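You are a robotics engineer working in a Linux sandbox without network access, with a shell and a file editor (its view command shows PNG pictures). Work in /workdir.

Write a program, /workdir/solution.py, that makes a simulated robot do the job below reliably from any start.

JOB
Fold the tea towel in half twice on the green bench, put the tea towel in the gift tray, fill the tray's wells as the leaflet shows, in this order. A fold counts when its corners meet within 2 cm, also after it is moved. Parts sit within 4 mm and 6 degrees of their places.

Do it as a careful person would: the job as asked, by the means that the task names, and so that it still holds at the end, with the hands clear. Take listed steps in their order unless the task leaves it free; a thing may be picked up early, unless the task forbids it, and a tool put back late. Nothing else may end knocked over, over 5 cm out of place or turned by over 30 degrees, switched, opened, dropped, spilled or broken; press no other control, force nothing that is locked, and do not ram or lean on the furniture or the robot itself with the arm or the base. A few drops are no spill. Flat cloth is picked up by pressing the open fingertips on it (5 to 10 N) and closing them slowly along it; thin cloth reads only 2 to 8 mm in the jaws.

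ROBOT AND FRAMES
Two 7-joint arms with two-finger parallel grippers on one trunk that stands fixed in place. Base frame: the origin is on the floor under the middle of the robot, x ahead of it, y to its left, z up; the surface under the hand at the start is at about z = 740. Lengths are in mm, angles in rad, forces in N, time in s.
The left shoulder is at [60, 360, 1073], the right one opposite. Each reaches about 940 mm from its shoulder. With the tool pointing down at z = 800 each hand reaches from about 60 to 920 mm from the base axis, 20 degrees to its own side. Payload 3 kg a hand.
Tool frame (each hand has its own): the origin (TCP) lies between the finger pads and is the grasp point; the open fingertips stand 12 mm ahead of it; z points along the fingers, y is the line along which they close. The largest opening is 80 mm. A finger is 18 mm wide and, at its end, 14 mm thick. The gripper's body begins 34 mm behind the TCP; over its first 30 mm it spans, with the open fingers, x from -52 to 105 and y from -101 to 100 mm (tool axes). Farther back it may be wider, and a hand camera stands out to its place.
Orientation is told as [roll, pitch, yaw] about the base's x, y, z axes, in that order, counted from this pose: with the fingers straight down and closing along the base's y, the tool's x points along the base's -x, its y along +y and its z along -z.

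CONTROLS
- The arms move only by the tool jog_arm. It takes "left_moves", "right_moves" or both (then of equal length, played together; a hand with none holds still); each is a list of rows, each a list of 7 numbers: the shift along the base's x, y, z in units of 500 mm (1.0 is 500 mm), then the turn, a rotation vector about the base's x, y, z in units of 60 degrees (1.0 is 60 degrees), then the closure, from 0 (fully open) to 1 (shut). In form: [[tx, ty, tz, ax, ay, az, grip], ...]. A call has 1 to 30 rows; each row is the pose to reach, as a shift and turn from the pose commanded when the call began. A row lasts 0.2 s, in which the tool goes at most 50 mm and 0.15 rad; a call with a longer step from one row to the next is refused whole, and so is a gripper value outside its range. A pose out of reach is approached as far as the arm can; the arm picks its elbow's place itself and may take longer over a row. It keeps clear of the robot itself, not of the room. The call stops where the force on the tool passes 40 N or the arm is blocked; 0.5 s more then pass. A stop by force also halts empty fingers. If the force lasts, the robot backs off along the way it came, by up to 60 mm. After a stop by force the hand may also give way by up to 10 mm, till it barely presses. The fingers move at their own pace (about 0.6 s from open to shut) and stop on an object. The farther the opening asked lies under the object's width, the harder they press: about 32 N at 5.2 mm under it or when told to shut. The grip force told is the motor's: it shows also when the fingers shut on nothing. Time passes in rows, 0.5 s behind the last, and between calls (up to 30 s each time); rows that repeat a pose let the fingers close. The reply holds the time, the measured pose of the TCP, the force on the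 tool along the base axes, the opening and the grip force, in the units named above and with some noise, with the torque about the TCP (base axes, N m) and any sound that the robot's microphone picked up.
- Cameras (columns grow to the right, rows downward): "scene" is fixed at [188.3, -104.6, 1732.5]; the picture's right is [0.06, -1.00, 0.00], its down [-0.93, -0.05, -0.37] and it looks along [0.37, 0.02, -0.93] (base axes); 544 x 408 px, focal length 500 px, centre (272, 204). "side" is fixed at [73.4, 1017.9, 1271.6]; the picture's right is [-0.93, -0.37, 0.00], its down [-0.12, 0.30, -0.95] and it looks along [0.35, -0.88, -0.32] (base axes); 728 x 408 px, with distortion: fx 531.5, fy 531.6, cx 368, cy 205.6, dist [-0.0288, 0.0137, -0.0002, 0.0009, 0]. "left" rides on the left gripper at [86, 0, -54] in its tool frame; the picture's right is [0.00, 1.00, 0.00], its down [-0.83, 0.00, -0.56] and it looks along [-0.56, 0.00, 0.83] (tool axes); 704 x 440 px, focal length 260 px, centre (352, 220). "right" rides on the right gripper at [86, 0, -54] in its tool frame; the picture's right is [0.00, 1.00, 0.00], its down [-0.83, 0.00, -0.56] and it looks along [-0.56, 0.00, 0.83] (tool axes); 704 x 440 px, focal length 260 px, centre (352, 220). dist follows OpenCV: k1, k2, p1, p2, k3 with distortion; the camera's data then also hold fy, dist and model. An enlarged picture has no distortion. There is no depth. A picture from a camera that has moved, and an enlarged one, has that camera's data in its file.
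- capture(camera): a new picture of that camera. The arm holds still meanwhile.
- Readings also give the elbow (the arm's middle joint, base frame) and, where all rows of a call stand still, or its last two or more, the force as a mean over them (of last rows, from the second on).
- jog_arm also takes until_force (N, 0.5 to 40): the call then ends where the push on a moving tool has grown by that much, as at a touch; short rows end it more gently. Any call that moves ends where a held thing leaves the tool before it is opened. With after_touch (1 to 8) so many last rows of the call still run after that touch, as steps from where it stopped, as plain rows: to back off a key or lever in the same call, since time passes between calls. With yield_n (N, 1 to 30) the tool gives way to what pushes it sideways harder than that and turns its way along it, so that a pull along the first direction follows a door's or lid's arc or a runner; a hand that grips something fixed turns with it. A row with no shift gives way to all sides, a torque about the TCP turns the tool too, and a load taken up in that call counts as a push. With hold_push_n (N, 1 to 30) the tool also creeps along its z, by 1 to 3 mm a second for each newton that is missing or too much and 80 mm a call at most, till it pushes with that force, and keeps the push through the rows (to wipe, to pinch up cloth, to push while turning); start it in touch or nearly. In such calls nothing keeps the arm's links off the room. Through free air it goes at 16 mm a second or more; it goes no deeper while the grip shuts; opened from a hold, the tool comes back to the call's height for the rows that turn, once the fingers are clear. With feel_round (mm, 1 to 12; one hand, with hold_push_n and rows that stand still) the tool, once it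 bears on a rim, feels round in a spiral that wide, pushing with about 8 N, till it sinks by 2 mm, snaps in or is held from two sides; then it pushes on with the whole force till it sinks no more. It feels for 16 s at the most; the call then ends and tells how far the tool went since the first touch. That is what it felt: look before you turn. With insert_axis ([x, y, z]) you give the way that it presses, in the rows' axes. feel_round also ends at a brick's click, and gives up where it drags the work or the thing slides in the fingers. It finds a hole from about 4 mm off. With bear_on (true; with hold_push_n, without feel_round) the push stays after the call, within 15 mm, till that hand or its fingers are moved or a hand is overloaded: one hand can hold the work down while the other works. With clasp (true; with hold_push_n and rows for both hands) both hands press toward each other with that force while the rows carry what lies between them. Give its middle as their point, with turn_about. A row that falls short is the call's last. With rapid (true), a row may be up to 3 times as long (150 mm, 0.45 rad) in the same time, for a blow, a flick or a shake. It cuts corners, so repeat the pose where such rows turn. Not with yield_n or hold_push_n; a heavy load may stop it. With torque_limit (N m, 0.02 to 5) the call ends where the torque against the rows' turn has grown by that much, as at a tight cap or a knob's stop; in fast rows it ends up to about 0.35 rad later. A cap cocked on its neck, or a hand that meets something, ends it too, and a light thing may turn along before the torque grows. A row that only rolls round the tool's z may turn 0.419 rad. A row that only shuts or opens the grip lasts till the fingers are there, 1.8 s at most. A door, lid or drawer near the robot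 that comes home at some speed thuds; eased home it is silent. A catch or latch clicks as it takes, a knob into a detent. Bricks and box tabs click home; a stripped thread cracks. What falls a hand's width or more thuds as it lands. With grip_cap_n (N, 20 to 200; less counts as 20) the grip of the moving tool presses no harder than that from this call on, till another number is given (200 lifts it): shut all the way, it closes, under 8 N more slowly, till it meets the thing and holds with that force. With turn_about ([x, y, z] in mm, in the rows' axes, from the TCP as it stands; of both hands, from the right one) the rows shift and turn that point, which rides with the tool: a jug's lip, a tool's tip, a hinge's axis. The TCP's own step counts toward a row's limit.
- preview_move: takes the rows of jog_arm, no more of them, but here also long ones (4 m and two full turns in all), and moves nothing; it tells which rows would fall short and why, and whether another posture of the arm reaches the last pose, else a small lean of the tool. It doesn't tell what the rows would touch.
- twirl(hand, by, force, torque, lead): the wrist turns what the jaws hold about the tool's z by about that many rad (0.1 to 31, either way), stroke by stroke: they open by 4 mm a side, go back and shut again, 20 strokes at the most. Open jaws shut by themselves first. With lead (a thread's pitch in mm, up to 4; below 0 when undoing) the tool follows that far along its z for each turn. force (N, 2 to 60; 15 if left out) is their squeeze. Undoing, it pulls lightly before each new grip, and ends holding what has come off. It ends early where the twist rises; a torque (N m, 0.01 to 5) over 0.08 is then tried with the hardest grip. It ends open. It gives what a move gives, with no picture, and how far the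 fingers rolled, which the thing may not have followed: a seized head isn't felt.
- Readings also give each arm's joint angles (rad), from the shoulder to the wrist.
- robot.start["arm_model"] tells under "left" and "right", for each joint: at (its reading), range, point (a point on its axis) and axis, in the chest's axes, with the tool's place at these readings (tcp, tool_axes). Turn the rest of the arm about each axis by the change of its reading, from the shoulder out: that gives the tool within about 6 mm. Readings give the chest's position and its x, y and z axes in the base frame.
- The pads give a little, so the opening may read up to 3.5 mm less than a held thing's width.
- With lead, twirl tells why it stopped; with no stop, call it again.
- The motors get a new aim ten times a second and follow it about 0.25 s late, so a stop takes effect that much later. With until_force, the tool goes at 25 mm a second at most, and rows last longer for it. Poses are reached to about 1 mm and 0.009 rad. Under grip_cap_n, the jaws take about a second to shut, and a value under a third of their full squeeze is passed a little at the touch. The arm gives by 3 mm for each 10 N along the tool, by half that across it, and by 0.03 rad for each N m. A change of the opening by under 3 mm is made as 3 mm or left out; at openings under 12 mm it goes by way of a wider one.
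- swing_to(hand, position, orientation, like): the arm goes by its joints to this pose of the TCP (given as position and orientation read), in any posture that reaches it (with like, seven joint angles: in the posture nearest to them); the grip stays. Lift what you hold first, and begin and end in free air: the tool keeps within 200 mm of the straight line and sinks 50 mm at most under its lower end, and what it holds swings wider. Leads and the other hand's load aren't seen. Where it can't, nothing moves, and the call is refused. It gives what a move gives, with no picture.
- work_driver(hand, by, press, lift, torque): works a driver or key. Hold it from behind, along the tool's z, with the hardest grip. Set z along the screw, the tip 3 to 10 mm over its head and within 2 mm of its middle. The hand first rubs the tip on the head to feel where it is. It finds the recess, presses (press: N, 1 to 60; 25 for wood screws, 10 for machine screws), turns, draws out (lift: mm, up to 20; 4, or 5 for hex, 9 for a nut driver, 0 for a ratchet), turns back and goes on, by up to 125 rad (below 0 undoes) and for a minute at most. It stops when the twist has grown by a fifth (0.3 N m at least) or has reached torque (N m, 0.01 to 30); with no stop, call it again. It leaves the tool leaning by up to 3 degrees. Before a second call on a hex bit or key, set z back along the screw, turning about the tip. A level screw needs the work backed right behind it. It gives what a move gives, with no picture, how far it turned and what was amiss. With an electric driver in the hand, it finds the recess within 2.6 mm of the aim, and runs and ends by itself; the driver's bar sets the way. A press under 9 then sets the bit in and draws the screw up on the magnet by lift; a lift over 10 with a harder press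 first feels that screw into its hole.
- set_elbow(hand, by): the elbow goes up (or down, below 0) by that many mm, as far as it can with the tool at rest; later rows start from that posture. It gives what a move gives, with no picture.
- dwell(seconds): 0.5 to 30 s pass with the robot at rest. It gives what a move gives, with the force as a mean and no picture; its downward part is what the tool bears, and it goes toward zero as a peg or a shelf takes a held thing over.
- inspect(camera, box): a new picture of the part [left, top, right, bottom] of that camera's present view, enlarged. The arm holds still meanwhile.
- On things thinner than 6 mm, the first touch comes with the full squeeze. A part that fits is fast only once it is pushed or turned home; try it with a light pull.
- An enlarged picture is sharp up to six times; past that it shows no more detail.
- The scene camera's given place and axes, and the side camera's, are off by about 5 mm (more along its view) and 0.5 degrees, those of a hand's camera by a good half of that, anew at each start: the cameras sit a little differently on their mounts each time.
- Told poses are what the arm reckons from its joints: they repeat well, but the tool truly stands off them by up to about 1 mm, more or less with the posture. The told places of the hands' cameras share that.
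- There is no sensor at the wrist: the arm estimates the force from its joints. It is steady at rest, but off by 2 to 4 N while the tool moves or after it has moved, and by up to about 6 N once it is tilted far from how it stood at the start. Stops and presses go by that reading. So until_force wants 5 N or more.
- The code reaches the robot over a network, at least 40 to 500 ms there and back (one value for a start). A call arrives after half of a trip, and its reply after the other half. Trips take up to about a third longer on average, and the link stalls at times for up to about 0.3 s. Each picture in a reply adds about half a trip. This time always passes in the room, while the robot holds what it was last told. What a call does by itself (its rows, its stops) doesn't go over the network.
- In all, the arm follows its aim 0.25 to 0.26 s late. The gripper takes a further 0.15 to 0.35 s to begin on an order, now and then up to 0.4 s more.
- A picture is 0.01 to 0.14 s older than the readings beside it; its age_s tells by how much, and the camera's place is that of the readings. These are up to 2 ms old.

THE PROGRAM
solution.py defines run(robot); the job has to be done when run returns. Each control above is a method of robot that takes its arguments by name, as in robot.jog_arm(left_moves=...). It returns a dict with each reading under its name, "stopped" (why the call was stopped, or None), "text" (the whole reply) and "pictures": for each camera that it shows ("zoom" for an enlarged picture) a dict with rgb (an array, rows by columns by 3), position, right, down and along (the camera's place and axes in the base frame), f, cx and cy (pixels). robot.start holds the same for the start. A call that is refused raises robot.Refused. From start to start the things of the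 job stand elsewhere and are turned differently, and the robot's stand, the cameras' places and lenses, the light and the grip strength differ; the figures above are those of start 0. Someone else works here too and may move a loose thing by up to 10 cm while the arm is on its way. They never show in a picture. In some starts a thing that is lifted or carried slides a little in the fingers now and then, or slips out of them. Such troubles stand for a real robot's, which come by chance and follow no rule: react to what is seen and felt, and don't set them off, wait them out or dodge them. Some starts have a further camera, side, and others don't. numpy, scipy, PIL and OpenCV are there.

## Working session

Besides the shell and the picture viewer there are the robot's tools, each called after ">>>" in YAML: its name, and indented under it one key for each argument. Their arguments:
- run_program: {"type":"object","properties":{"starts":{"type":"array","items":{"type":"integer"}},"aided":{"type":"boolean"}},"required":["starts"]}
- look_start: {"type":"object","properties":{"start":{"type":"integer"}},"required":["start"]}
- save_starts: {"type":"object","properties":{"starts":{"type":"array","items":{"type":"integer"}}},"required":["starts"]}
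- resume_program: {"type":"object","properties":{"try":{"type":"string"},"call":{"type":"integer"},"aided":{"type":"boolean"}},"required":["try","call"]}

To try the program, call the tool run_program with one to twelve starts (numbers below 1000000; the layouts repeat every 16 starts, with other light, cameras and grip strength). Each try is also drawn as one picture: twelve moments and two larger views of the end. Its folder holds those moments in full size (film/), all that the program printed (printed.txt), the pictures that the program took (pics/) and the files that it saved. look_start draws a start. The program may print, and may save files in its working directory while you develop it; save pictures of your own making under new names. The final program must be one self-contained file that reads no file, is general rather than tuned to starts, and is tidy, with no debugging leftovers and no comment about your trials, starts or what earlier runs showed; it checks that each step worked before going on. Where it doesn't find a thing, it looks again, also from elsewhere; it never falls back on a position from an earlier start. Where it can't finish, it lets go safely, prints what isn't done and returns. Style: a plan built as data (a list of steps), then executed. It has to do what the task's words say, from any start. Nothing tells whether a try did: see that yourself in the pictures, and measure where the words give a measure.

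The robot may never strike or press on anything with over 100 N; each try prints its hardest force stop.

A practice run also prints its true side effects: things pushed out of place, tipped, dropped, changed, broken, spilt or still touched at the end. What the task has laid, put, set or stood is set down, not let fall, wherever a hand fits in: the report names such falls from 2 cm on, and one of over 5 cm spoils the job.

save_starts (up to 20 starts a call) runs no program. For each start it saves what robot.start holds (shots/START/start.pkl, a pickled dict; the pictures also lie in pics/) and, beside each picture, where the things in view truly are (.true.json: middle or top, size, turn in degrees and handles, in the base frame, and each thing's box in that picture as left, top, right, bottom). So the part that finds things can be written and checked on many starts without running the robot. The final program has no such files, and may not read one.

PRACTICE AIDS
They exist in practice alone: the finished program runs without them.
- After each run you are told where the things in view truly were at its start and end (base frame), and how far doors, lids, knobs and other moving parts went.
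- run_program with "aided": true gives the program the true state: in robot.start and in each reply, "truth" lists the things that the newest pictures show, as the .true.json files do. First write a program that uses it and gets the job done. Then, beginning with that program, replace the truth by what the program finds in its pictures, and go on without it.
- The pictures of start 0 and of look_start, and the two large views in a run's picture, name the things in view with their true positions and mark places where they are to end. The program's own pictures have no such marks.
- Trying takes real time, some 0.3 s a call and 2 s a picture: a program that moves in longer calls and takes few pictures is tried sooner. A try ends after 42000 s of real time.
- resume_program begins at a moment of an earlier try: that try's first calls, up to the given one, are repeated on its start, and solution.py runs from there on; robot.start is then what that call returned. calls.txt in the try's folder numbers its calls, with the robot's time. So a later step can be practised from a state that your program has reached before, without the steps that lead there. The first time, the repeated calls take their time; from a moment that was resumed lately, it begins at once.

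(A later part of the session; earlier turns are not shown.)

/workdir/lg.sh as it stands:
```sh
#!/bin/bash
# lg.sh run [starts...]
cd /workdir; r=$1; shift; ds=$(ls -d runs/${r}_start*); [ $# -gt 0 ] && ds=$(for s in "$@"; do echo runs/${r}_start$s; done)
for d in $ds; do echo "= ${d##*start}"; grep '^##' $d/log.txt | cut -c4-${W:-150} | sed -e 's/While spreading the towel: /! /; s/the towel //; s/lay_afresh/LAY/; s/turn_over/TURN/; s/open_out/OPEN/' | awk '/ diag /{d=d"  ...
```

>>> run_program:
  starts: [60,61,62,63,64,65,66,67,68,69,70,71]
  aided: true

```text
start 60: the program ran to its end; ended at 881 s after 408 calls; force stops 0; side effects: none; picture: runs/107_start60/film.png
truly, at the start (base frame, mm): tea towel middle [414.0, 227.0, 755.0], its own corners [[376.0, 155.0, 741.0], [448.0, 114.0, 745.0], [373.0, 339.0, 741.0], [305.0, 349.0, 741.0]], 30% lying open; green bench top [645.0, 0.0, 740.0], turned 90.0 degrees; gift tray top [450.0, -243.0, 744.0], turned 90.0 degrees; copper cup middle [716.0, -53.0, 770.0], turned -96.0 degrees; copper cup middle [708.0, -138.0, 770.0], turned 49.0 degrees; tea tin middle [730.0, -265.0, 775.0], turned 8.0 degrees; pocket flask middle [619.0, -82.0, 820.0], turned 153.0 degrees; gift tray middle [450.0, -280.0, 757.0], turned -90.0 degrees; gift leaflet middle [900.0, -50.0, 873.0], turned -90.0 degrees; large mug box middle [940.0, -440.0, 840.0], turned -88.0 degrees; large mug box middle [940.0, -550.0, 840.0], turned -91.0 degrees
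truly, at the end (base frame, mm): tea towel middle [447.0, -265.0, 751.0], its own corners [[346.0, -185.0, 760.0], [342.0, -186.0, 745.0], [345.0, -185.0, 746.0], [346.0, -187.0, 757.0]], 24% lying open; green bench top [645.0, 0.0, 740.0], turned 90.0 degrees; gift tray top [451.0, -243.0, 744.0], turned 90.0 degrees; copper cup middle [350.0, -382.0, 774.0], turned -98.0 degrees; copper cup middle [418.0, -382.0, 774.0], turned 27.0 degrees; tea tin middle [485.0, -382.0, 779.0], turned 9.0 degrees; pocket flask middle [553.0, -382.0, 824.0], turned 153.0 degrees; gift tray middle [451.0, -280.0, 757.0], turned -90.0 degrees

start 61: the program ran to its end; ended at 1210 s after 500 calls; force stops 1, the hardest at 47 N; side effects: none; picture: runs/107_start61/film.png
truly, at the start (base frame, mm): tea towel middle [535.0, 164.0, 758.0], its own corners [[487.0, 84.0, 741.0], [578.0, 65.0, 742.0], [505.0, 246.0, 741.0], [397.0, 157.0, 743.0]], 27% lying open; green bench top [695.0, -50.0, 740.0], turned 90.0 degrees; gift tray top [500.0, -293.0, 744.0], turned 90.0 degrees; copper cup middle [558.0, -52.0, 770.0], turned 6.0 degrees; copper cup middle [664.0, -107.0, 770.0], turned -70.0 degrees; tea tin middle [743.0, -363.0, 775.0], turned -110.0 degrees; pocket flask middle [721.0, -209.0, 820.0], turned -83.0 degrees; gift tray middle [500.0, -330.0, 757.0], turned -90.0 degrees
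truly, at the end (base frame, mm): tea towel middle [486.0, -306.0, 749.0], its own corners [[400.0, -212.0, 745.0], [392.0, -210.0, 745.0], [371.0, -227.0, 752.0], [387.0, -226.0, 745.0]], 27% lying open; green bench top [695.0, -50.0, 740.0], turned 90.0 degrees; gift tray top [484.0, -291.0, 744.0], turned 89.0 degrees; copper cup middle [694.0, -619.0, 770.0], turned 4.0 degrees; copper cup middle [603.0, -619.0, 770.0], turned -72.0 degrees; tea tin middle [342.0, -616.0, 775.0], turned -102.0 degrees; pocket flask middle [583.0, -434.0, 824.0], turned -82.0 degrees; gift tray middle [483.0, -328.0, 757.0], turned -91.0 degrees

start 62: the program ran to its end; ended at 1280 s after 532 calls; force stops 0; side effects: none; picture: runs/107_start62/film.png
truly, at the start (base frame, mm): tea towel middle [537.0, 359.0, 759.0], its own corners [[463.0, 283.0, 741.0], [571.0, 268.0, 741.0], [516.0, 459.0, 744.0], [419.0, 412.0, 741.0]], 31% lying open; green bench top [745.0, 100.0, 740.0], turned 90.0 degrees; gift tray top [550.0, -143.0, 744.0], turned 90.0 degrees; copper cup middle [615.0, 73.0, 770.0], turned -106.0 degrees; copper cup middle [794.0, 39.0, 770.0], turned -26.0 degrees; tea tin middle [756.0, -54.0, 775.0], turned 26.0 degrees; pocket flask middle [774.0, -317.0, 820.0], turned 109.0 degrees; gift tray middle [550.0, -180.0, 757.0], turned -90.0 degrees
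truly, at the end (base frame, mm): tea towel middle [547.0, -156.0, 749.0], its own corners [[445.0, -72.0, 751.0], [445.0, -72.0, 749.0], [447.0, -62.0, 748.0], [442.0, -87.0, 749.0]], 25% lying open; green bench top [745.0, 100.0, 740.0], turned 90.0 degrees; gift tray top [550.0, -143.0, 744.0], turned 90.0 degrees; copper cup middle [449.0, -282.0, 774.0], turned -106.0 degrees; copper cup middle [517.0, -282.0, 774.0], turned -62.0 degrees; tea tin middle [585.0, -283.0, 779.0], turned 22.0 degrees; pocket flask middle [652.0, -283.0, 824.0], turned 107.0 degrees; gift tray middle [550.0, -180.0, 757.0], turned -90.0 degrees

start 63: the program ran to its end; ended at 1294 s after 565 calls; force stops 0; side effects: none; picture: runs/107_start63/film.png
truly, at the start (base frame, mm): tea towel middle [606.0, 340.0, 758.0], its own corners [[534.0, 269.0, 741.0], [620.0, 225.0, 742.0], [624.0, 463.0, 741.0], [576.0, 510.0, 741.0]], 26% lying open; green bench top [695.0, 100.0, 740.0], turned 90.0 degrees; gift tray top [500.0, -143.0, 744.0], turned 90.0 degrees; copper cup middle [704.0, -74.0, 770.0], turned -81.0 degrees; copper cup middle [662.0, 34.0, 770.0], turned -51.0 degrees; tea tin middle [755.0, -294.0, 775.0], turned 1.0 degrees; pocket flask middle [725.0, -218.0, 820.0], turned -85.0 degrees; gift tray middle [500.0, -180.0, 757.0], turned -90.0 degrees; gift leaflet middle [943.0, -47.0, 873.0], turned -91.0 degrees
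truly, at the end (base frame, mm): tea towel middle [495.0, -160.0, 749.0], its own corners [[387.0, -86.0, 753.0], [390.0, -85.0, 751.0], [393.0, -67.0, 747.0], [380.0, -100.0, 752.0]], 26% lying open; green bench top [695.0, 100.0, 740.0], turned 90.0 degrees; gift tray top [500.0, -143.0, 744.0], turned 90.0 degrees; copper cup middle [467.0, -283.0, 774.0], turned -76.0 degrees; copper cup middle [399.0, -282.0, 774.0], turned -56.0 degrees; tea tin middle [533.0, -283.0, 779.0], turned 17.0 degrees; pocket flask middle [602.0, -283.0, 824.0], turned -80.0 degrees; gift tray middle [500.0, -180.0, 757.0], turned -90.0 degrees

start 64: the program ran to its end; ended at 1618 s after 673 calls; force stops 2, the hardest at 64 N; side effects: none; picture: runs/107_start64/film.png
truly, at the start (base frame, mm): tea towel middle [498.0, 166.0, 758.0], its own corners [[425.0, 120.0, 741.0], [477.0, 52.0, 741.0], [504.0, 241.0, 741.0], [437.0, 270.0, 742.0]], 26% lying open; green bench top [695.0, -50.0, 740.0], turned 90.0 degrees; gift tray top [500.0, -293.0, 744.0], turned 90.0 degrees; copper cup middle [760.0, -293.0, 770.0], turned -135.0 degrees; copper cup middle [707.0, -94.0, 770.0], turned 84.0 degrees; tea tin middle [729.0, -210.0, 775.0], turned -135.0 degrees; pocket flask middle [740.0, -417.0, 820.0], turned -178.0 degrees; gift tray middle [500.0, -330.0, 757.0], turned -90.0 degrees
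truly, at the end (base frame, mm): tea towel middle [503.0, -289.0, 748.0], its own corners [[405.0, -229.0, 756.0], [392.0, -199.0, 746.0], [397.0, -191.0, 760.0], [411.0, -218.0, 765.0]], 29% lying open; green bench top [695.0, -50.0, 740.0], turned 90.0 degrees; gift tray top [501.0, -292.0, 744.0], turned 90.0 degrees; copper cup middle [400.0, -430.0, 774.0], turned -136.0 degrees; copper cup middle [468.0, -430.0, 774.0], turned 76.0 degrees; tea tin middle [535.0, -431.0, 779.0], turned -133.0 degrees; pocket flask middle [603.0, -431.0, 824.0], turned 180.0 degrees; gift tray middle [501.0, -329.0, 757.0], turned -90.0 degrees

start 65: the program ran to its end; ended at 918 s after 345 calls; force stops 0; side effects: none; picture: runs/107_start65/film.png
truly, at the start (base frame, mm): tea towel middle [582.0, 227.0, 761.0], its own corners [[524.0, 174.0, 741.0], [620.0, 85.0, 760.0], [581.0, 300.0, 741.0], [516.0, 327.0, 741.0]], 23% lying open; green bench top [695.0, 50.0, 740.0], turned 90.0 degrees; gift tray top [500.0, -193.0, 744.0], turned 90.0 degrees; copper cup middle [716.0, -289.0, 770.0], turned -160.0 degrees; copper cup middle [691.0, -25.0, 770.0], turned 61.0 degrees; tea tin middle [722.0, -112.0, 775.0], turned 131.0 degrees; pocket flask middle [613.0, 61.0, 820.0], turned 61.0 degrees; gift tray middle [500.0, -230.0, 757.0], turned -90.0 degrees; gift leaflet middle [940.0, -72.0, 873.0], turned -89.0 degrees; large mug box middle [990.0, -390.0, 840.0], turned -88.0 degrees
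truly, at the end (base frame, mm): tea towel middle [496.0, -209.0, 749.0], its own corners [[388.0, -138.0, 755.0], [383.0, -139.0, 745.0], [384.0, -138.0, 747.0], [400.0, -118.0, 746.0]], 26% lying open; green bench top [695.0, 50.0, 740.0], turned 90.0 degrees; gift tray top [500.0, -193.0, 744.0], turned 90.0 degrees; copper cup middle [399.0, -332.0, 774.0], turned -155.0 degrees; copper cup middle [468.0, -332.0, 774.0], turned 60.0 degrees; tea tin middle [535.0, -332.0, 779.0], turned 132.0 degrees; pocket flask middle [603.0, -331.0, 824.0], turned 61.0 degrees; gift tray middle [500.0, -230.0, 757.0], turned -90.0 degrees

start 66: the program ran to its end; ended at 1247 s after 527 calls; force stops 0; side effects: none; picture: runs/107_start66/film.png
truly, at the start (base frame, mm): tea towel middle [666.0, 248.0, 759.0], its own corners [[600.0, 189.0, 741.0], [662.0, 140.0, 741.0], [646.0, 372.0, 741.0], [665.0, 402.0, 741.0]], 25% lying open; green bench top [795.0, 50.0, 740.0], turned 90.0 degrees; gift tray top [600.0, -193.0, 744.0], turned 90.0 degrees; copper cup middle [806.0, -86.0, 770.0], turned -12.0 degrees; copper cup middle [777.0, 85.0, 770.0], turned -46.0 degrees; tea tin middle [791.0, -182.0, 775.0], turned -96.0 degrees; pocket flask middle [907.0, -266.0, 820.0], turned -160.0 degrees
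truly, at the end (base frame, mm): tea towel middle [598.0, -209.0, 749.0], its own corners [[499.0, -119.0, 747.0], [491.0, -133.0, 748.0], [491.0, -133.0, 757.0], [489.0, -135.0, 745.0]], 25% lying open; green bench top [795.0, 50.0, 740.0], turned 90.0 degrees; gift tray top [601.0, -193.0, 744.0], turned 90.0 degrees; copper cup middle [569.0, -332.0, 774.0], turned -12.0 degrees; copper cup middle [500.0, -332.0, 774.0], turned -46.0 degrees; tea tin middle [635.0, -332.0, 779.0], turned -95.0 degrees; pocket flask middle [704.0, -332.0, 824.0], turned -158.0 degrees; gift tray middle [601.0, -230.0, 757.0], turned -90.0 degrees

start 67: the program ran to its end; ended at 1151 s after 407 calls; force stops 0; side effects: none; picture: runs/107_start67/film.png
truly, at the start (base frame, mm): tea towel middle [570.0, 185.0, 756.0], its own corners [[531.0, 103.0, 741.0], [623.0, 82.0, 741.0], [521.0, 299.0, 741.0], [490.0, 235.0, 743.0]], 27% lying open; green bench top [795.0, 0.0, 740.0], turned 90.0 degrees; gift tray top [600.0, -243.0, 744.0], turned 90.0 degrees; copper cup middle [926.0, -312.0, 770.0], turned -48.0 degrees; copper cup middle [694.0, -3.0, 770.0], turned 41.0 degrees; tea tin middle [827.0, -456.0, 775.0], turned 28.0 degrees; pocket flask middle [841.0, -196.0, 820.0], turned 140.0 degrees; gift tray middle [600.0, -280.0, 757.0], turned -90.0 degrees
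truly, at the end (base frame, mm): tea towel middle [618.0, 337.0, 757.0], its own corners [[577.0, 370.0, 741.0], [610.0, 206.0, 754.0], [676.0, 198.0, 741.0], [685.0, 464.0, 757.0]], 26% lying open; green bench top [795.0, 0.0, 740.0], turned 90.0 degrees; gift tray top [600.0, -243.0, 744.0], turned 90.0 degrees; copper cup middle [926.0, -312.0, 770.0], turned -48.0 degrees; copper cup middle [699.0, -558.0, 770.0], turned 41.0 degrees; tea tin middle [489.0, -558.0, 775.0], turned 27.0 degrees; pocket flask middle [579.0, -557.0, 820.0], turned 142.0 degrees

start 68: the program ran to its end; ended at 1210 s after 504 calls; force stops 15, the hardest at 83 N; side effects: none; picture: runs/107_start68/film.png
truly, at the start (base frame, mm): tea towel middle [423.0, 206.0, 757.0], its own corners [[384.0, 123.0, 741.0], [470.0, 92.0, 741.0], [375.0, 312.0, 741.0], [327.0, 231.0, 748.0]], 29% lying open; green bench top [595.0, 50.0, 740.0], turned 90.0 degrees; gift tray top [400.0, -193.0, 744.0], turned 90.0 degrees; copper cup middle [655.0, -164.0, 770.0], turned 138.0 degrees; copper cup middle [638.0, 12.0, 770.0], turned -98.0 degrees; tea tin middle [488.0, -7.0, 775.0], turned 15.0 degrees; pocket flask middle [666.0, -290.0, 820.0], turned -115.0 degrees; gift tray middle [400.0, -230.0, 757.0], turned -90.0 degrees
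truly, at the end (base frame, mm): tea towel middle [506.0, 349.0, 744.0], its own corners [[357.0, 581.0, 742.0], [615.0, 547.0, 752.0], [642.0, 124.0, 741.0], [363.0, 135.0, 741.0]], 81% lying open; green bench top [595.0, 50.0, 740.0], turned 90.0 degrees; gift tray top [400.0, -193.0, 744.0], turned 90.0 degrees; copper cup middle [655.0, -164.0, 770.0], turned 138.0 degrees; copper cup middle [443.0, -518.0, 770.0], turned -96.0 degrees; tea tin middle [351.0, -519.0, 775.0], turned 16.0 degrees; pocket flask middle [666.0, -290.0, 820.0], turned -115.0 degrees

start 69: the program ran to its end; ended at 1166 s after 492 calls; force stops 0; side effects: none; picture: runs/107_start69/film.png
truly, at the start (base frame, mm): tea towel middle [630.0, 260.0, 760.0], its own corners [[572.0, 206.0, 741.0], [625.0, 151.0, 745.0], [634.0, 377.0, 741.0], [561.0, 389.0, 741.0]], 26% lying open; green bench top [745.0, 0.0, 740.0], turned 90.0 degrees; gift tray top [550.0, -243.0, 744.0], turned 90.0 degrees; copper cup middle [668.0, 50.0, 770.0], turned -118.0 degrees; copper cup middle [748.0, -81.0, 770.0], turned 30.0 degrees; tea tin middle [806.0, 41.0, 775.0], turned -99.0 degrees; pocket flask middle [802.0, -286.0, 820.0], turned 8.0 degrees; gift tray middle [550.0, -280.0, 757.0], turned -90.0 degrees
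truly, at the end (base frame, mm): tea towel middle [605.0, 262.0, 742.0], its own corners [[495.0, 32.0, 741.0], [759.0, 38.0, 741.0], [760.0, 488.0, 741.0], [466.0, 463.0, 745.0]], 89% lying open; green bench top [745.0, 0.0, 740.0], turned 90.0 degrees; gift tray top [550.0, -243.0, 744.0], turned 90.0 degrees; copper cup middle [742.0, -570.0, 770.0], turned -115.0 degrees; copper cup middle [561.0, -571.0, 770.0], turned 31.0 degrees; tea tin middle [650.0, -570.0, 775.0], turned -102.0 degrees; pocket flask middle [440.0, -571.0, 820.0], turned 8.0 degrees

start 70: the program ran to its end; ended at 1181 s after 439 calls; force stops 1, the hardest at 51 N; side effects: none; picture: runs/107_start70/film.png
truly, at the start (base frame, mm): tea towel middle [489.0, 156.0, 758.0], its own corners [[401.0, 120.0, 741.0], [460.0, 44.0, 741.0], [519.0, 269.0, 741.0], [532.0, 320.0, 741.0]], 28% lying open; green bench top [695.0, -50.0, 740.0], turned 90.0 degrees; gift tray top [500.0, -293.0, 744.0], turned 90.0 degrees; copper cup middle [791.0, -47.0, 770.0], turned 67.0 degrees; copper cup middle [595.0, -81.0, 770.0], turned 21.0 degrees; tea tin middle [729.0, -365.0, 775.0], turned -179.0 degrees; pocket flask middle [743.0, -196.0, 820.0], turned 31.0 degrees; gift tray middle [500.0, -330.0, 757.0], turned -90.0 degrees; gift leaflet middle [949.0, -79.0, 873.0], turned -87.0 degrees
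truly, at the end (base frame, mm): tea towel middle [549.0, 272.0, 744.0], its own corners [[382.0, 110.0, 746.0], [651.0, 154.0, 751.0], [718.0, 487.0, 747.0], [457.0, 496.0, 742.0]], 83% lying open; green bench top [695.0, -50.0, 740.0], turned 90.0 degrees; gift tray top [500.0, -293.0, 744.0], turned 90.0 degrees; copper cup middle [693.0, -627.0, 770.0], turned 67.0 degrees; copper cup middle [602.0, -628.0, 770.0], turned 18.0 degrees; tea tin middle [392.0, -627.0, 775.0], turned -177.0 degrees; pocket flask middle [482.0, -627.0, 820.0], turned 31.0 degrees

start 71: the program ran to its end; ended at 1178 s after 477 calls; force stops 11, the hardest at 72 N; side effects: none; picture: runs/107_start71/film.png
truly, at the start (base frame, mm): tea towel middle [551.0, 345.0, 758.0], its own corners [[474.0, 295.0, 741.0], [547.0, 245.0, 741.0], [571.0, 463.0, 741.0], [491.0, 441.0, 748.0]], 27% lying open; green bench top [645.0, 100.0, 740.0], turned 90.0 degrees; gift tray top [450.0, -143.0, 744.0], turned 90.0 degrees; copper cup middle [656.0, -18.0, 770.0], turned 32.0 degrees; copper cup middle [499.0, 68.0, 770.0], turned -149.0 degrees; tea tin middle [680.0, -127.0, 775.0], turned 78.0 degrees; pocket flask middle [647.0, -230.0, 820.0], turned -120.0 degrees; gift tray middle [450.0, -180.0, 757.0], turned -90.0 degrees; gift leaflet middle [871.0, 72.0, 873.0], turned -81.0 degrees
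truly, at the end (base frame, mm): tea towel middle [530.0, 315.0, 744.0], its own corners [[386.0, 549.0, 741.0], [669.0, 522.0, 748.0], [625.0, 80.0, 741.0], [397.0, 98.0, 741.0]], 79% lying open; green bench top [645.0, 100.0, 740.0], turned 90.0 degrees; gift tray top [450.0, -143.0, 744.0], turned 90.0 degrees; copper cup middle [611.0, -463.0, 770.0], turned 32.0 degrees; copper cup middle [701.0, -463.0, 770.0], turned -151.0 degrees; tea tin middle [521.0, -463.0, 775.0], turned 79.0 degrees; pocket flask middle [400.0, -463.0, 820.0], turned -120.0 degrees
```

```bash
cd /workdir && W=110 ./lg.sh 107 | grep -v -E 'lower' | sed -E 's/ g\[[^]]*\]//g'
```

```text
= 60
#128 start 284x209 a32 k3.0 N381 F367 R83 L113 z[0,0,4,0] 
#200 OPEN 446x330 a96 k2.4 N6 F16 R36 L14 z[0,0,0,1]  p[12.0,2.9] d447 p[3.6,2.9] d498 p[2.9,2.9]
#214 LAY 456x327 a102 k2.3 N4 F1 R4 L-1 z[3,0,0,2] 
#230 smooth 460x330 a104 k2.1 N-6 F-6 R-5 L-6 z[1,0,0,3] FLAT
#243 first fold [331. 230.] GAPS 1 2 [-1,1,1] [1,0,1] 8.0 p[2.4,2.4]
#261 second fold [236. 164.] GAP 16 [[0,-4,1],[2,-1,2],[0,0,12],[-2,4,15]] 23.0 p[3.1,4.8]
#279 SHOT GAP 16 [[0,-4,1],[2,-1,2],[0,0,12],[-2,4,15]]
#291 TRAY GAP 15 [[-2,0,5],[0,1,6],[2,-2,17],[0,1,20]]
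#342 Could not stand the tea tin in well 2: the right hand stayed 171 mm short: out of reach.
#408 The job is done.
= 61
#127 start 274x227 a30 k3.1 N334 F255 R227 L180 z[0,2,1,0] 
#206 OPEN 460x336 a97 k2.2 N10 F11 R36 L8 z[1,0,7,18]  p[2.2,3.3] d504 p[3.1,3.5] d510 p[2.0,11.0]
#220 LAY 460x330 a102 k2.1 N4 F-1 R6 L-1 z[0,0,7,8] 
#236 smooth 465x331 a103 k2.0 N-5 F-3 R-5 L-5 z[0,0,8,8] FLAT
#249 first fold [332. 231.] GAPS 4 10 [0,3,2] [1,2,10] 11.0 p[2.4,2.4]
#267 second fold [244. 182.] GAP 34 [[10,3,1],[8,16,1],[-2,-17,1],[-14,-3,6]] 25.0 p[3.7,4.0]
#285 SHOT GAP 34 [[10,3,1],[8,16,1],[-2,-17,1],[-14,-3,6]]
#297 TRAY GAP 33 [[12,8,5],[4,8,5],[0,-8,5],[-16,-8,12]]
#345 Could not stand the tea tin in well 2: the tea tin does not go into its well.
#381 survey only ['pocket flask', 'copper cup', 'copper cup']
#381 Could not stand the tea tin in well 2: no tea tin stands on the bench.
#410 survey only ['pocket flask', 'copper cup', 'copper cup']
#410 Could not stand the tea tin in well 2: no tea tin stands on the bench.
#439 survey only ['pocket flask', 'copper cup', 'copper cup']
#439 Could not stand the tea tin in well 2: no tea tin stands on the bench.
#468 survey only ['pocket flask', 'copper cup', 'copper cup']
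#468 Could not stand the tea tin in well 2: no tea tin stands on the bench.
#497 survey only ['pocket flask', 'copper cup', 'copper cup']
#497 Could not stand the tea tin in well 2: no tea tin stands on the bench.
#500 Not done: stand the tea tin in well 2; stand the copper cup in well 3; stand the copper cup in w
= 62
#128 start 281x253 a34 k3.3 N314 F251 R211 L212 z[0,0,0,3] 
#201 OPEN 463x312 a87 k2.1 N-1 F0 R121 L28 z[0,0,0,0]  p[4.1,3.1] d445 p[3.2,2.6] d492 p[2.9,2.6]
#215 LAY 467x298 a92 k2.1 N23 F-0 R60 L26 z[0,0,6,4] 
#231 smooth 470x299 a93 k2.1 N22 F-3 R60 L25 z[0,0,6,5] 
#244 TURN 463x217 a68 k2.1 N-5 F8 R221 L211 z[0,0,2,22]  p[2.9,2.7]
#257 LAY 464x334 a105 k3.0 N-6 F18 R-1 L13 z[0,0,0,0] 
#266 smooth 462x333 a105 k2.9 N-6 F17 R-3 L13 z[0,0,0,0] 
#279 TURN 464x252 a78 k2.4 N11 F-1 R157 L163 z[0,16,2,1]  p[2.6,2.7]
#288 open_dog_ears 465x247 a77 k2.1 N4 F-0 R157 L150 z[0,15,2,1] 
#301 LAY 461x317 a94 k2.3 N14 F-3 R57 L7 z[0,12,6,4] 
#317 smooth 462x308 a94 k2.4 N22 F-5 R59 L14 z[0,10,4,6] 
#330 TURN 462x218 a68 k2.1 N-7 F1 R222 L211 z[0,0,2,19]  p[2.9,3.1]
#343 LAY 462x332 a102 k2.7 N11 F-1 R13 L-3 z[0,0,0,0] 
#359 smooth 465x330 a104 k2.1 N-2 F-7 R-5 L-3 z[5,0,0,0] FLAT
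#372 first fold [334. 234.] GAPS 6 7 [-2,-3,5] [1,-7,2] 9.0 p[2.6,2.6]
#390 second fold [236. 174.] GAP 16 [[-3,-5,1],[2,0,2],[4,9,3],[-2,-4,4]] 21.0 p[3.6,4.2]
#408 SHOT GAP 16 [[-3,-5,1],[2,0,2],[4,9,3],[-2,-4,4]]
#420 TRAY GAP 26 [[2,11,8],[0,1,9],[-4,-14,9],[0,1,11]]
#532 The job is done.
= 63
#127 start 334x168 a29 k2.5 N205 F212 R223 L253 z[0,0,1,0] 
#130 ! no corner of is where it should lie.
#134 OPEN 334x167 a29 k2.5 N205 F212 R223 L253 z[0,0,1,0] 
#216 OPEN 470x293 a70 k2.5 N68 F2 R272 L54 z[0,5,0,0]  p[6.6,11.5] d339 p[3.1,3.1] d484 p[3.8,3.1]
#229 TURN 481x234 a51 k2.6 N86 F1 R214 L157 z[1,0,11,6]  p[3.5,3.8]
#303 OPEN 454x317 a89 k2.2 N1 F25 R15 L45 z[5,0,0,9]  p[4.2,3.1] d431 p[3.1,3.5] d510 p[4.5,3.5]
#316 LAY 457x330 a100 k2.2 N11 F2 R3 L-1 z[0,0,0,1] 
#332 smooth 464x333 a105 k2.3 N-6 F-4 R-5 L-4 z[0,0,0,0] 
#345 TURN 462x250 a79 k2.1 N-5 F-2 R156 L159 z[5,5,3,2]  p[2.8,3.1]
#358 LAY 461x333 a105 k2.2 N-4 F-1 R-3 L-5 z[6,4,0,0] FLAT
#371 first fold [334. 232.] GAPS 4 9 [2,-5,7] [0,-3,2] 8.0 p[2.4,2.4]
#389 second fold [250. 177.] GAP 26 [[-8,-12,1],[6,7,4],[7,9,6],[-4,-4,8]] 28.0 p[3.8,3.8]
#407 SHOT GAP 26 [[-8,-12,1],[6,7,4],[7,9,6],[-4,-4,8]]
#419 TRAY GAP 37 [[6,18,7],[2,-1,11],[-8,-16,12],[0,-1,13]]
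#469 Could not stand the tea tin in well 2: the right hand stayed 198 mm short: out of reach.
#517 Could not stand the copper cup in well 4: the copper cup is not between the fingers.
#565 The job is done.
= 64
#129 start 249x245 a28 k3.2 N300 F259 R234 L247 z[0,1,0,0] 
#232 OPEN 462x294 a47 k2.3 N187 F18 R57 L21 z[0,5,0,2]  p[6.1,2.7] d400 p[3.1,2.4] d440 p[3.1,3.1] d497 p[4.8,3.1]
#311 OPEN 458x301 a85 k2.4 N3 F8 R55 L86 z[3,0,0,0]  p[2.7,4.4] d370 p[3.1,2.4] d510 p[2.7,2.7]
#324 LAY 458x319 a92 k2.1 N31 F-2 R24 L19 z[1,0,2,0] 
#340 smooth 462x327 a94 k2.1 N33 F-6 R23 L-1 z[3,0,0,0] 
#353 TURN 472x250 a72 k2.3 N-5 F10 R217 L149 z[5,0,23,0]  p[2.7,2.7]
#367 LAY 459x330 a103 k2.1 N-5 F-1 R1 L-1 z[2,0,0,4] FLAT
#380 first fold [334. 230.] GAPS 6 6 [0,4,4] [0,5,3] 14.0 p[2.4,2.4]
#398 second fold [233. 179.] GAP 22 [[-4,-8,1],[1,13,3],[2,-1,16],[0,-4,17]] 17.0 p[3.4,4.4]
#428 SHOT GAP 22 [[-4,-8,1],[1,13,3],[2,-1,16],[0,-4,17]]
#441 TRAY GAP 39 [[-9,10,6],[4,-20,16],[-4,18,20],[10,-9,25]]
#467 survey only ['tea tin', 'copper cup', 'copper cup']
#467 Could not stand the pocket flask in well 1: no pocket flask stands on the bench.
#491 Could not stand the pocket flask in well 1: something is no longer where it was seen.
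#522 survey only ['tea tin', 'copper cup', 'copper cup']
#522 Could not stand the pocket flask in well 1: no pocket flask stands on the bench.
#542 Could not stand the pocket flask in well 1: something is no longer where it was seen.
#673 The job is done.
= 65
#108 start 276x198 a26 k2.9 N297 F227 R189 L250 z[0,0,12,0] 
#153 OPEN 456x326 a95 k2.0 N-3 F3 R16 L35 z[0,1,0,14]  p[2.0,3.0] d510 p[3.2,3.0]
#166 LAY 456x329 a102 k2.0 N5 F-5 R-4 L4 z[0,0,0,4] FLAT
#179 first fold [330. 228.] GAPS 2 7 [-1,0,2] [2,-4,6] 8.0 p[2.5,2.2]
#197 second fold [241. 182.] GAP 32 [[-6,-8,1],[12,18,1],[-4,-7,2],[-2,-3,13]] 19.0 p[3.5,4.0]
#215 SHOT GAP 32 [[-6,-8,1],[12,18,1],[-4,-7,2],[-2,-3,13]]
#228 TRAY GAP 27 [[-6,-6,5],[11,15,6],[-5,-5,7],[-1,-5,15]]
#278 Could not stand the tea tin in well 2: the right hand stayed 183 mm short: out of reach.
#345 The job is done.
= 66
#104 start 300x171 a26 k3.3 N261 F188 R241 L284 z[0,0,0,0] 
#177 OPEN 441x312 a88 k2.2 N53 F9 R32 L25 z[0,8,0,2]  p[5.4,2.7] d380 p[3.0,2.4] d510 p[3.0,2.4]
#184 ! the left hand stayed 358 mm short: None.
#192 LAY 451x110 a29 k2.3 N43 F66 R302 L283 z[8,0,0,5] 
#297 OPEN 454x313 a90 k2.0 N1 F6 R26 L46 z[0,0,4,0]  p[4.3,3.2] d440 p[3.0,3.0] d335 p[2.7,3.5] d510 p[4.1,2.4]
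#310 LAY 454x325 a99 k2.1 N18 F-3 R-1 L4 z[0,5,0,0] 
#326 smooth 465x321 a98 k2.1 N4 F-2 R0 L-1 z[0,0,0,0] 
#339 TURN 464x248 a76 k2.1 N-5 F3 R174 L156 z[0,0,2,1]  p[2.7,2.7]
#352 LAY 458x326 a101 k2.1 N-7 F6 R-2 L-2 z[0,0,0,7] FLAT
#365 first fold [328. 230.] GAPS 4 8 [-1,2,3] [1,2,8] 9.0 p[2.4,2.4]
#383 second fold [233. 171.] GAP 21 [[4,10,1],[-4,-10,1],[0,0,3],[0,0,12]] 18.0 p[3.5,4.3]
#402 SHOT GAP 21 [[4,10,1],[-4,-10,1],[0,0,3],[0,0,12]]
#414 TRAY GAP 19 [[-3,-4,5],[6,11,7],[-1,-3,8],[-2,-3,17]]
#527 The job is done.
= 67
#105 start 252x230 a29 k3.1 N379 F356 R117 L124 z[2,0,0,0] 
#184 OPEN 467x319 a96 k2.1 N-3 F4 R15 L9 z[4,6,0,2]  p[3.8,2.5] d458 p[3.2,2.7] d510 p[2.7,3.6]
#197 LAY 454x326 a101 k2.1 N-1 F-6 R9 L-2 z[3,8,0,1] 
#213 smooth 462x327 a103 k2.1 N-3 F-8 R-4 L-5 z[7,5,0,2] FLAT
#226 first fold [332. 230.] GAPS 5 10 [-1,5,9] [0,4,3] 12.0 p[2.5,2.5]
#244 second fold [266. 175.] GAP 57 [[-19,-22,1],[24,15,2],[-11,-1,6],[7,8,8]] 24.0 p[3.4,4.1]
#244 Could not fold in half again: after the second fold the towel measures 266 by 175 mm.
#248 second fold 266x177 a29 k2.4 N428 F432 R280 L282 z[0,5,7,1] 
#263 ! the right hand stayed 124 mm short: out of reach.
#272 OPEN 253x181 a27 k2.5 N433 F382 R313 L245 z[0,5,18,0] 
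#285 ! the right hand stayed 88 mm short: None.
#293 OPEN 241x165 a23 k2.4 N428 F363 R234 L152 z[0,0,0,0] 
#306 ! the right hand stayed 103 mm short: None.
#313 OPEN 246x175 a23 k2.9 N434 F423 R243 L268 z[0,0,1,0] 
#327 ! the right hand stayed 101 mm short: None.
#335 OPEN 232x170 a23 k2.3 N420 F357 R233 L172 z[0,0,0,6] 
#349 ! the right hand stayed 124 mm short: out of reach.
#356 OPEN 242x167 a22 k2.4 N421 F364 R272 L175 z[7,0,1,8] 
#400 ! the right hand stayed 73 mm short: None. p[3.6,3.4] d352
#407 OPEN 319x198 a28 k2.7 N283 F184 R254 L177 z[13,0,0,16] 
#407 enough
= 68
#83 start 307x204 a31 k3.2 N356 F359 R121 L131 z[7,0,0,0] 
#157 OPEN 434x318 a87 k2.7 N96 F17 R48 L8 z[0,0,0,0]  p[4.6,3.0] d478 p[10.0,2.4] d510 p[3.0,2.4]
#171 LAY 427x328 a89 k2.1 N108 F47 R36 L-4 z[0,1,0,3] 
#187 smooth 428x330 a93 k2.1 N95 F47 R17 L-5 z[0,1,0,3] 
#201 TURN 423x251 a71 k2.5 N53 F100 R154 L157 z[7,0,1,3]  p[2.7,4.6]
#215 LAY 421x322 a93 k2.2 N67 F94 R16 L4 z[3,0,2,0] 
#231 smooth 422x328 a93 k2.0 N63 F89 R4 L-5 z[5,0,2,0] 
#245 TURN 426x258 a72 k2.1 N68 F61 R162 L155 z[0,0,9,1]  p[2.4,4.3]
#259 LAY 427x320 a86 k2.2 N72 F60 R51 L2 z[0,8,0,6] 
#275 smooth 425x327 a87 k2.1 N57 F65 R55 L-4 z[0,1,0,6] 
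#289 TURN 425x237 a65 k2.1 N58 F74 R224 L154 z[5,0,3,16]  p[2.4,4.3]
#304 LAY 426x335 a88 k2.3 N79 F58 R4 L15 z[5,0,7,0] 
#320 smooth 426x333 a86 k2.5 N89 F60 R2 L3 z[6,0,7,0] 
#334 TURN 428x255 a66 k2.1 N58 F65 R160 L224 z[1,0,10,3]  p[2.4,4.1]
#348 LAY 428x311 a86 k2.4 N85 F46 R67 L31 z[0,0,0,3] 
#364 smooth 432x314 a87 k2.4 N62 F42 R65 L24 z[0,0,0,3] 
#382 TURN 429x215 a60 k2.3 N50 F77 R268 L207 z[14,0,2,24]  p[2.4,4.1]
#396 LAY 426x306 a84 k2.2 N54 F60 R27 L44 z[15,0,15,0] 
#413 smooth 423x314 a84 k2.4 N50 F58 R18 L41 z[16,0,11,0] 
#463 OPEN 423x300 a42 k2.6 N186 F41 R60 L17 z[0,0,16,8]  p[3.5,3.0] d510 p[2.4,2.4]
#504 OPEN 463x297 a85 k2.1 N4 F26 R41 L60 z[0,1,0,11]  p[3.2,2.4] d510 p[3.2,2.4]
#504 enough
= 69
#127 start 273x209 a28 k3.1 N267 F224 R244 L246 z[0,0,4,0] 
#176 OPEN 469x319 a96 k2.0 N-5 F35 R15 L59 z[0,0,8,0]  p[4.1,2.2] d510 p[2.0,4.2]
#189 LAY 458x330 a102 k3.0 N4 F17 R-3 L14 z[0,0,3,0] 
#198 smooth 460x332 a103 k2.8 N-7 F17 R-3 L11 z[0,0,3,0] 
#211 TURN 462x250 a77 k2.6 N6 F-3 R158 L166 z[5,11,2,1]  p[2.5,2.9]
#220 open_dog_ears 464x247 a78 k2.1 N-4 F-2 R158 L160 z[2,10,2,1] 
#233 LAY 462x331 a97 k2.2 N12 F-4 R29 L-3 z[0,9,0,0] 
#249 smooth 466x329 a97 k2.3 N16 F-5 R18 L-2 z[0,9,0,0] 
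#262 TURN 473x251 a71 k2.1 N-8 F2 R244 L148 z[0,0,9,9]  p[2.8,2.8]
#275 LAY 461x327 a96 k2.3 N-2 F-3 R60 L-1 z[0,0,0,0] 
#291 smooth 462x327 a95 k2.2 N-1 F-4 R61 L-2 z[0,0,0,0] 
#304 TURN 466x253 a73 k2.3 N-5 F-1 R224 L157 z[5,9,2,2]  p[2.8,3.1]
#318 LAY 461x312 a94 k2.5 N21 F-5 R58 L11 z[1,8,1,0] 
#334 smooth 461x307 a94 k2.5 N23 F-6 R57 L13 z[0,9,1,0] 
#347 TURN 460x218 a68 k2.0 N-7 F1 R221 L211 z[0,0,2,16]  p[2.9,2.9]
#360 LAY 466x297 a94 k2.2 N-4 F-3 R55 L59 z[0,0,0,0] 
#376 smooth 468x296 a93 k2.1 N-1 F-6 R58 L59 z[0,0,0,0] 
#389 TURN 464x218 a68 k2.3 N-5 F0 R221 L228 z[0,14,3,1]  p[2.8,2.8]
#402 LAY 464x329 a97 k2.2 N12 F-0 R26 L1 z[0,12,0,0] 
#478 OPEN 460x324 a97 k2.4 N-2 F5 R44 L32 z[9,13,0,0]  p[4.5,3.8] d462 p[2.2,2.4] d510 p[2.7,2.4]
#492 LAY 465x302 a93 k2.3 N18 F-0 R56 L25 z[0,4,0,0] 
#492 enough
= 70
#130 start 291x195 a29 k3.3 N354 F397 R87 L81 z[0,0,0,0] 
#226 OPEN 437x139 a28 k2.2 N424 F348 R-76 L-70 z[4,5,16,26]  p[7.8,3.9] d366 p[4.5,3.0] d385 p[4.2,4.8] d386
#298 OPEN 459x307 a84 k2.1 N66 F24 R35 L47 z[0,0,0,0]  p[3.6,3.0] d465 p[3.3,4.2] d504 p[2.4,3.9]
#311 LAY 454x318 a87 k2.2 N63 F5 R69 L14 z[2,0,0,5] 
#327 smooth 454x326 a88 k2.3 N59 F2 R69 L-3 z[5,0,0,6] 
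#340 TURN 438x233 a64 k2.2 N48 F44 R244 L182 z[24,0,4,1]  p[3.0,3.6]
#353 LAY 426x339 a92 k2.0 N70 F56 R9 L-4 z[7,0,26,4] 
#369 smooth 428x339 a97 k2.1 N60 F57 R-0 L-4 z[6,0,17,4] 
#382 TURN 432x249 a71 k2.4 N62 F75 R166 L174 z[0,0,7,2]  p[3.0,2.7]
#396 LAY 429x335 a94 k2.5 N40 F66 R44 L-1 z[0,0,2,11] 
#412 smooth 428x334 a96 k2.1 N26 F63 R24 L-1 z[0,0,1,10] 
#426 TURN 427x253 a73 k2.0 N57 F32 R129 L155 z[7,0,4,1]  p[2.4,7.5]
#439 LAY 428x333 a86 k2.1 N57 F110 R47 L59 z[5,1,10,6] 
#439 enough
= 71
#128 start 296x188 a30 k3.1 N303 F231 R232 L237 z[0,7,0,0] 
#201 OPEN 447x302 a79 k2.2 N7 F11 R152 L55 z[1,0,0,11]  p[2.6,4.0] d418 p[2.8,4.4] d472 p[3.2,4.4]
#215 LAY 456x323 a93 k2.2 N11 F4 R59 L1 z[0,0,0,7] 
#232 smooth 459x324 a94 k2.2 N11 F-1 R60 L-0 z[0,0,0,7] 
#245 TURN 474x235 a71 k2.1 N-6 F4 R223 L172 z[3,0,2,9]  p[12.0,2.6]
#264 LAY 457x332 a101 k2.8 N18 F1 R34 L-1 z[0,0,0,0] 
#273 smooth 458x331 a102 k2.9 N23 F3 R26 L-4 z[0,0,0,0] 
#287 TURN 459x252 a77 k2.1 N-1 F20 R133 L155 z[0,3,1,0]  p[2.8,2.4]
#301 LAY 462x331 a95 k2.8 N16 F20 R46 L-6 z[0,3,16,8] 
#310 smooth 458x329 a94 k2.9 N16 F22 R54 L-5 z[0,4,16,8] 
#324 TURN 470x247 a73 k2.2 N-5 F7 R211 L154 z[0,0,11,6]  p[2.4,2.0]
#343 LAY 459x332 a103 k2.8 N10 F3 R17 L-6 z[0,0,0,0] 
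#359 smooth 457x328 a102 k2.8 N10 F-3 R14 L-6 z[0,0,0,0] 
#373 TURN 461x247 a77 k2.1 N-4 F13 R152 L155 z[6,5,1,0]  p[2.6,2.8]
#387 LAY 468x299 a93 k2.6 N35 F11 R41 L21 z[1,0,12,4] 
#396 smooth 459x297 a92 k2.5 N46 F12 R45 L23 z[0,0,12,3] 
#409 TURN 459x216 a67 k2.2 N-6 F15 R217 L212 z[0,0,11,20]  p[2.8,2.8]
#423 LAY 464x309 a93 k3.1 N14 F20 R65 L59 z[1,0,0,0] 
#432 smooth 460x314 a94 k3.1 N6 F22 R65 L48 z[0,0,0,0] 
#477 OPEN 450x306 a83 k2.3 N-1 F6 R91 L36 z[0,0,0,7]  p[2.6,3.6] d500 p[4.0,3.8]
#477 enough
```

```bash
cd /workdir && cat > fs.sh <<'EOF'
#!/bin/bash
# fs.sh run : force stops
for d in runs/$1_start*; do grep -E 'stopped in row|stopped' $d/log.txt | grep -v '^##' | grep -v -E 'has grown|left the tool' | sed -E 's/J[-0-9.,]*//g; s/jog_arm //; s/stopped in row/r/' | cut -c1-${W:-210} | head -${N:-3} | sed "s/^/${d##*start}: /"; done
EOF
chmod +x fs.sh; grep -h -o 'stopped[^|]*' runs/107_*/log.txt | sed -E 's/[0-9.]+/N/g' | sort | uniq -c | sort -rn | head; for s in 68 71 70 64 61; do grep -E 'stopped' runs/107_start$s/log.txt | grep -v -E '^##|lower|stretch_and_lay t=' | sed -E 's/J[-0-9.,]*//g; s/jog_arm //' | cut -c1-250 | head -4; echo; done
```

```text
     74 stopped in row N (right hand): the force on the tool changed by as much as was asked; the commanded pose now lies on the row's line, as far along as the tool got 
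     44 stopped in row N (left hand): the force on the tool changed by as much as was asked; the commanded pose now lies on the row's line, as far along as the tool got 
     30 stopped in row N (left hand): the force on the tool passed its limit at N N (the readings are from after the stop); the commanded pose is now the measured one 
      3 stopped in row N (left hand): the held thing left the tool; the commanded pose is now the measured one 
      2 stopped in row N (right hand): it sank and bears again, or is held from two sides; the commanded pose is now the measured one 
161 take_hold>pleat>press t=399 stopped in row 9 (left hand): the force on the tool passed its limit at 66 N (the readings are from after the stop); the commanded pose is now the measured one | l [385 509 754] F[-6 -3 16] w2.4  | r [391 169 755] F[-1
184 smooth>iron>press t=446 stopped in row 4 (left hand): the force on the tool passed its limit at 55 N (the readings are from after the stop); the commanded pose is now the measured one | l [327 532 754] F[-1 0 4] w0.0  | r [618 128 754] F[-1 -1 2]
191 take_hold>pleat>press t=460 stopped in row 5 (left hand): the force on the tool passed its limit at 60 N (the readings are from after the stop); the commanded pose is now the measured one | l [402 516 754] F[0 -2 2] w41.0  | r [400 158 754] F[-2 
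205 take_hold>pleat>press t=499 stopped in row 4 (left hand): the force on the tool passed its limit at 56 N (the readings are from after the stop); the commanded pose is now the measured one | l [341 504 754] F[-3 -1 0] w45.6  | r [366 144 754] F[0 

205 take_hold>pleat>press t=498 stopped in row 5 (left hand): the force on the tool passed its limit at 58 N (the readings are from after the stop); the commanded pose is now the measured one | l [403 480 754] F[1 0 2] w37.0  | r [479 102 754] F[1 1 
249 take_hold>pleat>press t=605 stopped in row 5 (left hand): the force on the tool passed its limit at 59 N (the readings are from after the stop); the commanded pose is now the measured one | l [376 519 754] F[1 1 1] w36.0  | r [392 122 754] F[0 0 
254 take_hold>pleat>press t=617 stopped in row 5 (left hand): the force on the tool passed its limit at 61 N (the readings are from after the stop); the commanded pose is now the measured one | l [377 518 754] F[0 1 0] w43.0  | r [392 122 775] F[0 0 
277 take_hold>pleat>press t=670 stopped in row 6 (left hand): the force on the tool passed its limit at 57 N (the readings are from after the stop); the commanded pose is now the measured one | l [396 528 754] F[3 -1 0] w31.2  | r [416 114 754] F[1 0

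416 take_hold>pleat>press t=1115 stopped in row 5 (left hand): the force on the tool passed its limit at 51 N (the readings are from after the stop); the commanded pose is now the measured one | l [461 471 754] F[-1 2 4] w41.4  | r [471 86 756] F[-1 

356 take_hem>take_hold>pleat t=893 stopped in row 2 (left hand): the force on the tool passed its limit at 64 N (the readings are from after the stop); the commanded pose is now the measured one | l [412 462 755] F[-1 1 2] w45.6  | r [453 68 754] F[-
357 take_hold>pleat>press t=894 stopped in row 4 (left hand): the force on the tool passed its limit at 63 N (the readings are from after the stop); the commanded pose is now the measured one | l [412 462 754] F[-2 0 1] w45.6  | r [454 69 754] F[1 0 
432 take_hold>pleat>press t=1092 stopped in row 8 (left hand): the held thing left the tool; the commanded pose is now the measured one | l [434 -54 760] F[-3 -1 2] w11.9  | r [613 -42 758] F[-2 1 2] w12.2 

210 take_hold>pleat>press t=505 stopped in row 9 (left hand): the force on the tool passed its limit at 47 N (the readings are from after the stop); the commanded pose is now the measured one | l [437 429 754] F[-1 -0 3] w2.2  | r [467 46 754] F[-0 -
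345 fill_well>seat t=839 stopped in row 3 (right hand): it sank and bears again, or is held from two sides; the commanded pose is now the measured one | l [379 661 1079] F[-0 0 0] w79.6  | r [533 -431 821] F[1 -1 1] w41.8 
```

```bash
cd /workdir && cat > ln.sh <<'EOF'
#!/bin/bash
# ln.sh run_start from to [hand]
awk -v a=$2 -v b=$3 '$1+0>=a && $1+0<=b && $1 ~ /^[0-9]+$/' runs/$1/log.txt | sed -E 's/jog_arm //; s/stopped in row ([0-9]+) \(([lr])[a-z]* hand\): /!\1\2 /; s/the force on the tool passed its limit at //; s/\(the readings[^|]*//; s/; the commanded[^|]*//; s/the force on the tool changed by as much as was asked/touch/' | { case "$4" in l) sed -E 's/\| r .*J[-0-9.,]*//';; r) sed -E 's/\| l [^|]*//';; *) cat;; esac; } | cut -c1-${W:-200}
EOF
chmod +x ln.sh; ./ln.sh 107_start68 188 192 l; ./ln.sh 107_start68 182 185 l; ./ln.sh 107_start64 354 358 l; ./ln.sh 107_start71 202 206 l; ./ln.sh 107_start60 201 205 l; grep -h -o 'limit at [0-9]* N' runs/107_start68/log.txt | tr -d 'a-zN \n' | fold -w2 | tr '\n' ' '
```

```text
188 take_hem>come_down>travel t=455  | l [401 516 954] F[-1 -2 0] w54.0 J-0.5,-0.3,0.1,0.0,-2.0 
189 take_hem>come_down>follow t=458  | l [400 516 762] F[-2 -1 -1] w54.0 J-0.5,0.3,0.0,-0.1,-2.0 
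190 take_hem>take_hold>pleat t=459  | l [400 516 755] F[-3 -1 -1] w54.0 J-0.5,0.4,0.0,-0.1,-2.0 
191 take_hold>pleat>press t=460 !5l 60 N | l [402 516 754] F[0 -2 2] w41.0 J-0.4,0.4,-0.0,-0.1,-2.0 
192 take_hold>pleat>set_jaws t=466  | l [402 516 754] F[-1 -1 2] w2.7 J-0.4,0.4,-0.0,-0.1,-2.0 
182 smooth>iron>travel t=442  | l [342 518 762] F[-3 -1 -2] w0.0 J-0.6,0.3,-0.0,-0.2,-0.3 
183 spread>smooth>iron t=444  | l [328 532 754] F[-0 -3 6] w0.0 J-0.6,0.3,-0.1,-0.3,-0.4 
184 smooth>iron>press t=446 !4l 55 N | l [327 532 754] F[-1 0 4] w0.0 J-0.6,0.3,-0.1,-0.3,-0.4 
185 smooth>iron>rise t=447  | l [328 533 803] F[-2 1 -1] w0.0 J-0.8,0.1,0.2,-0.1,-0.5 
354 take_hem>come_down>travel t=889  | l [412 461 950] F[-1 -0 -0] w45.6 J-0.5,-0.4,0.2,0.1,-1.8 
355 take_hem>come_down>follow t=891  | l [412 462 758] F[-0 -0 2] w45.6 J-0.4,0.3,0.1,-0.3,-1.6 
356 take_hem>take_hold>pleat t=893 !2l 64 N | l [412 462 755] F[-1 1 2] w45.6 J-0.4,0.3,0.0,-0.3,-1.6 
357 take_hold>pleat>press t=894 !4l 63 N | l [412 462 754] F[-2 0 1] w45.6 J-0.4,0.3,0.0,-0.3,-1.5 
358 take_hold>pleat>set_jaws t=900  | l [413 462 755] F[-2 -1 4] w2.7 J-0.4,0.3,0.0,-0.3,-1.5 
202 take_hem>come_down>travel t=493  | l [402 480 952] F[1 0 -1] w45.6 J-0.7,-0.4,0.3,0.2,-1.9 
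203 take_hem>come_down>follow t=495  | l [402 480 760] F[0 -0 -0] w45.6 J-0.5,0.3,0.1,-0.5,-1.4 
204 take_hem>take_hold>pleat t=496  | l [402 480 754] F[1 1 7] w45.8 J-0.5,0.3,0.0,-0.5,-1.4 
205 take_hold>pleat>press t=498 !5l 58 N | l [403 480 754] F[1 0 2] w37.0 J-0.5,0.4,0.0,-0.5,-1.4 
206 take_hold>pleat>set_jaws t=501  | l [403 480 755] F[1 0 2] w2.2 J-0.5,0.3,0.0,-0.5,-1.4 
201 take_hem>come_down>travel t=437  | l [405 487 952] F[0 -0 0] w45.8 J-0.9,-0.4,0.6,0.3,-2.1 
202 take_hem>come_down>follow t=439  | l [405 488 760] F[2 -2 0] w45.8 J-0.7,0.3,0.2,-0.7,-1.4 
203 take_hem>take_hold>pleat t=440  | l [405 487 754] F[-0 -1 3] w45.8 J-0.6,0.4,0.1,-0.7,-1.4 
204 take_hold>pleat>press t=449  | l [405 487 754] F[0 -1 3] w2.4 J-0.6,0.4,0.1,-0.7,-1.4 
205 lay_afresh>take_hem>take_hold t=450  | l [405 487 773] F[1 -1 -2] w2.4 J-0.7,0.3,0.2,-0.6,-1.4 
66 55 60 56 48 57 83 56 54 62 53 74 57 54 43
```

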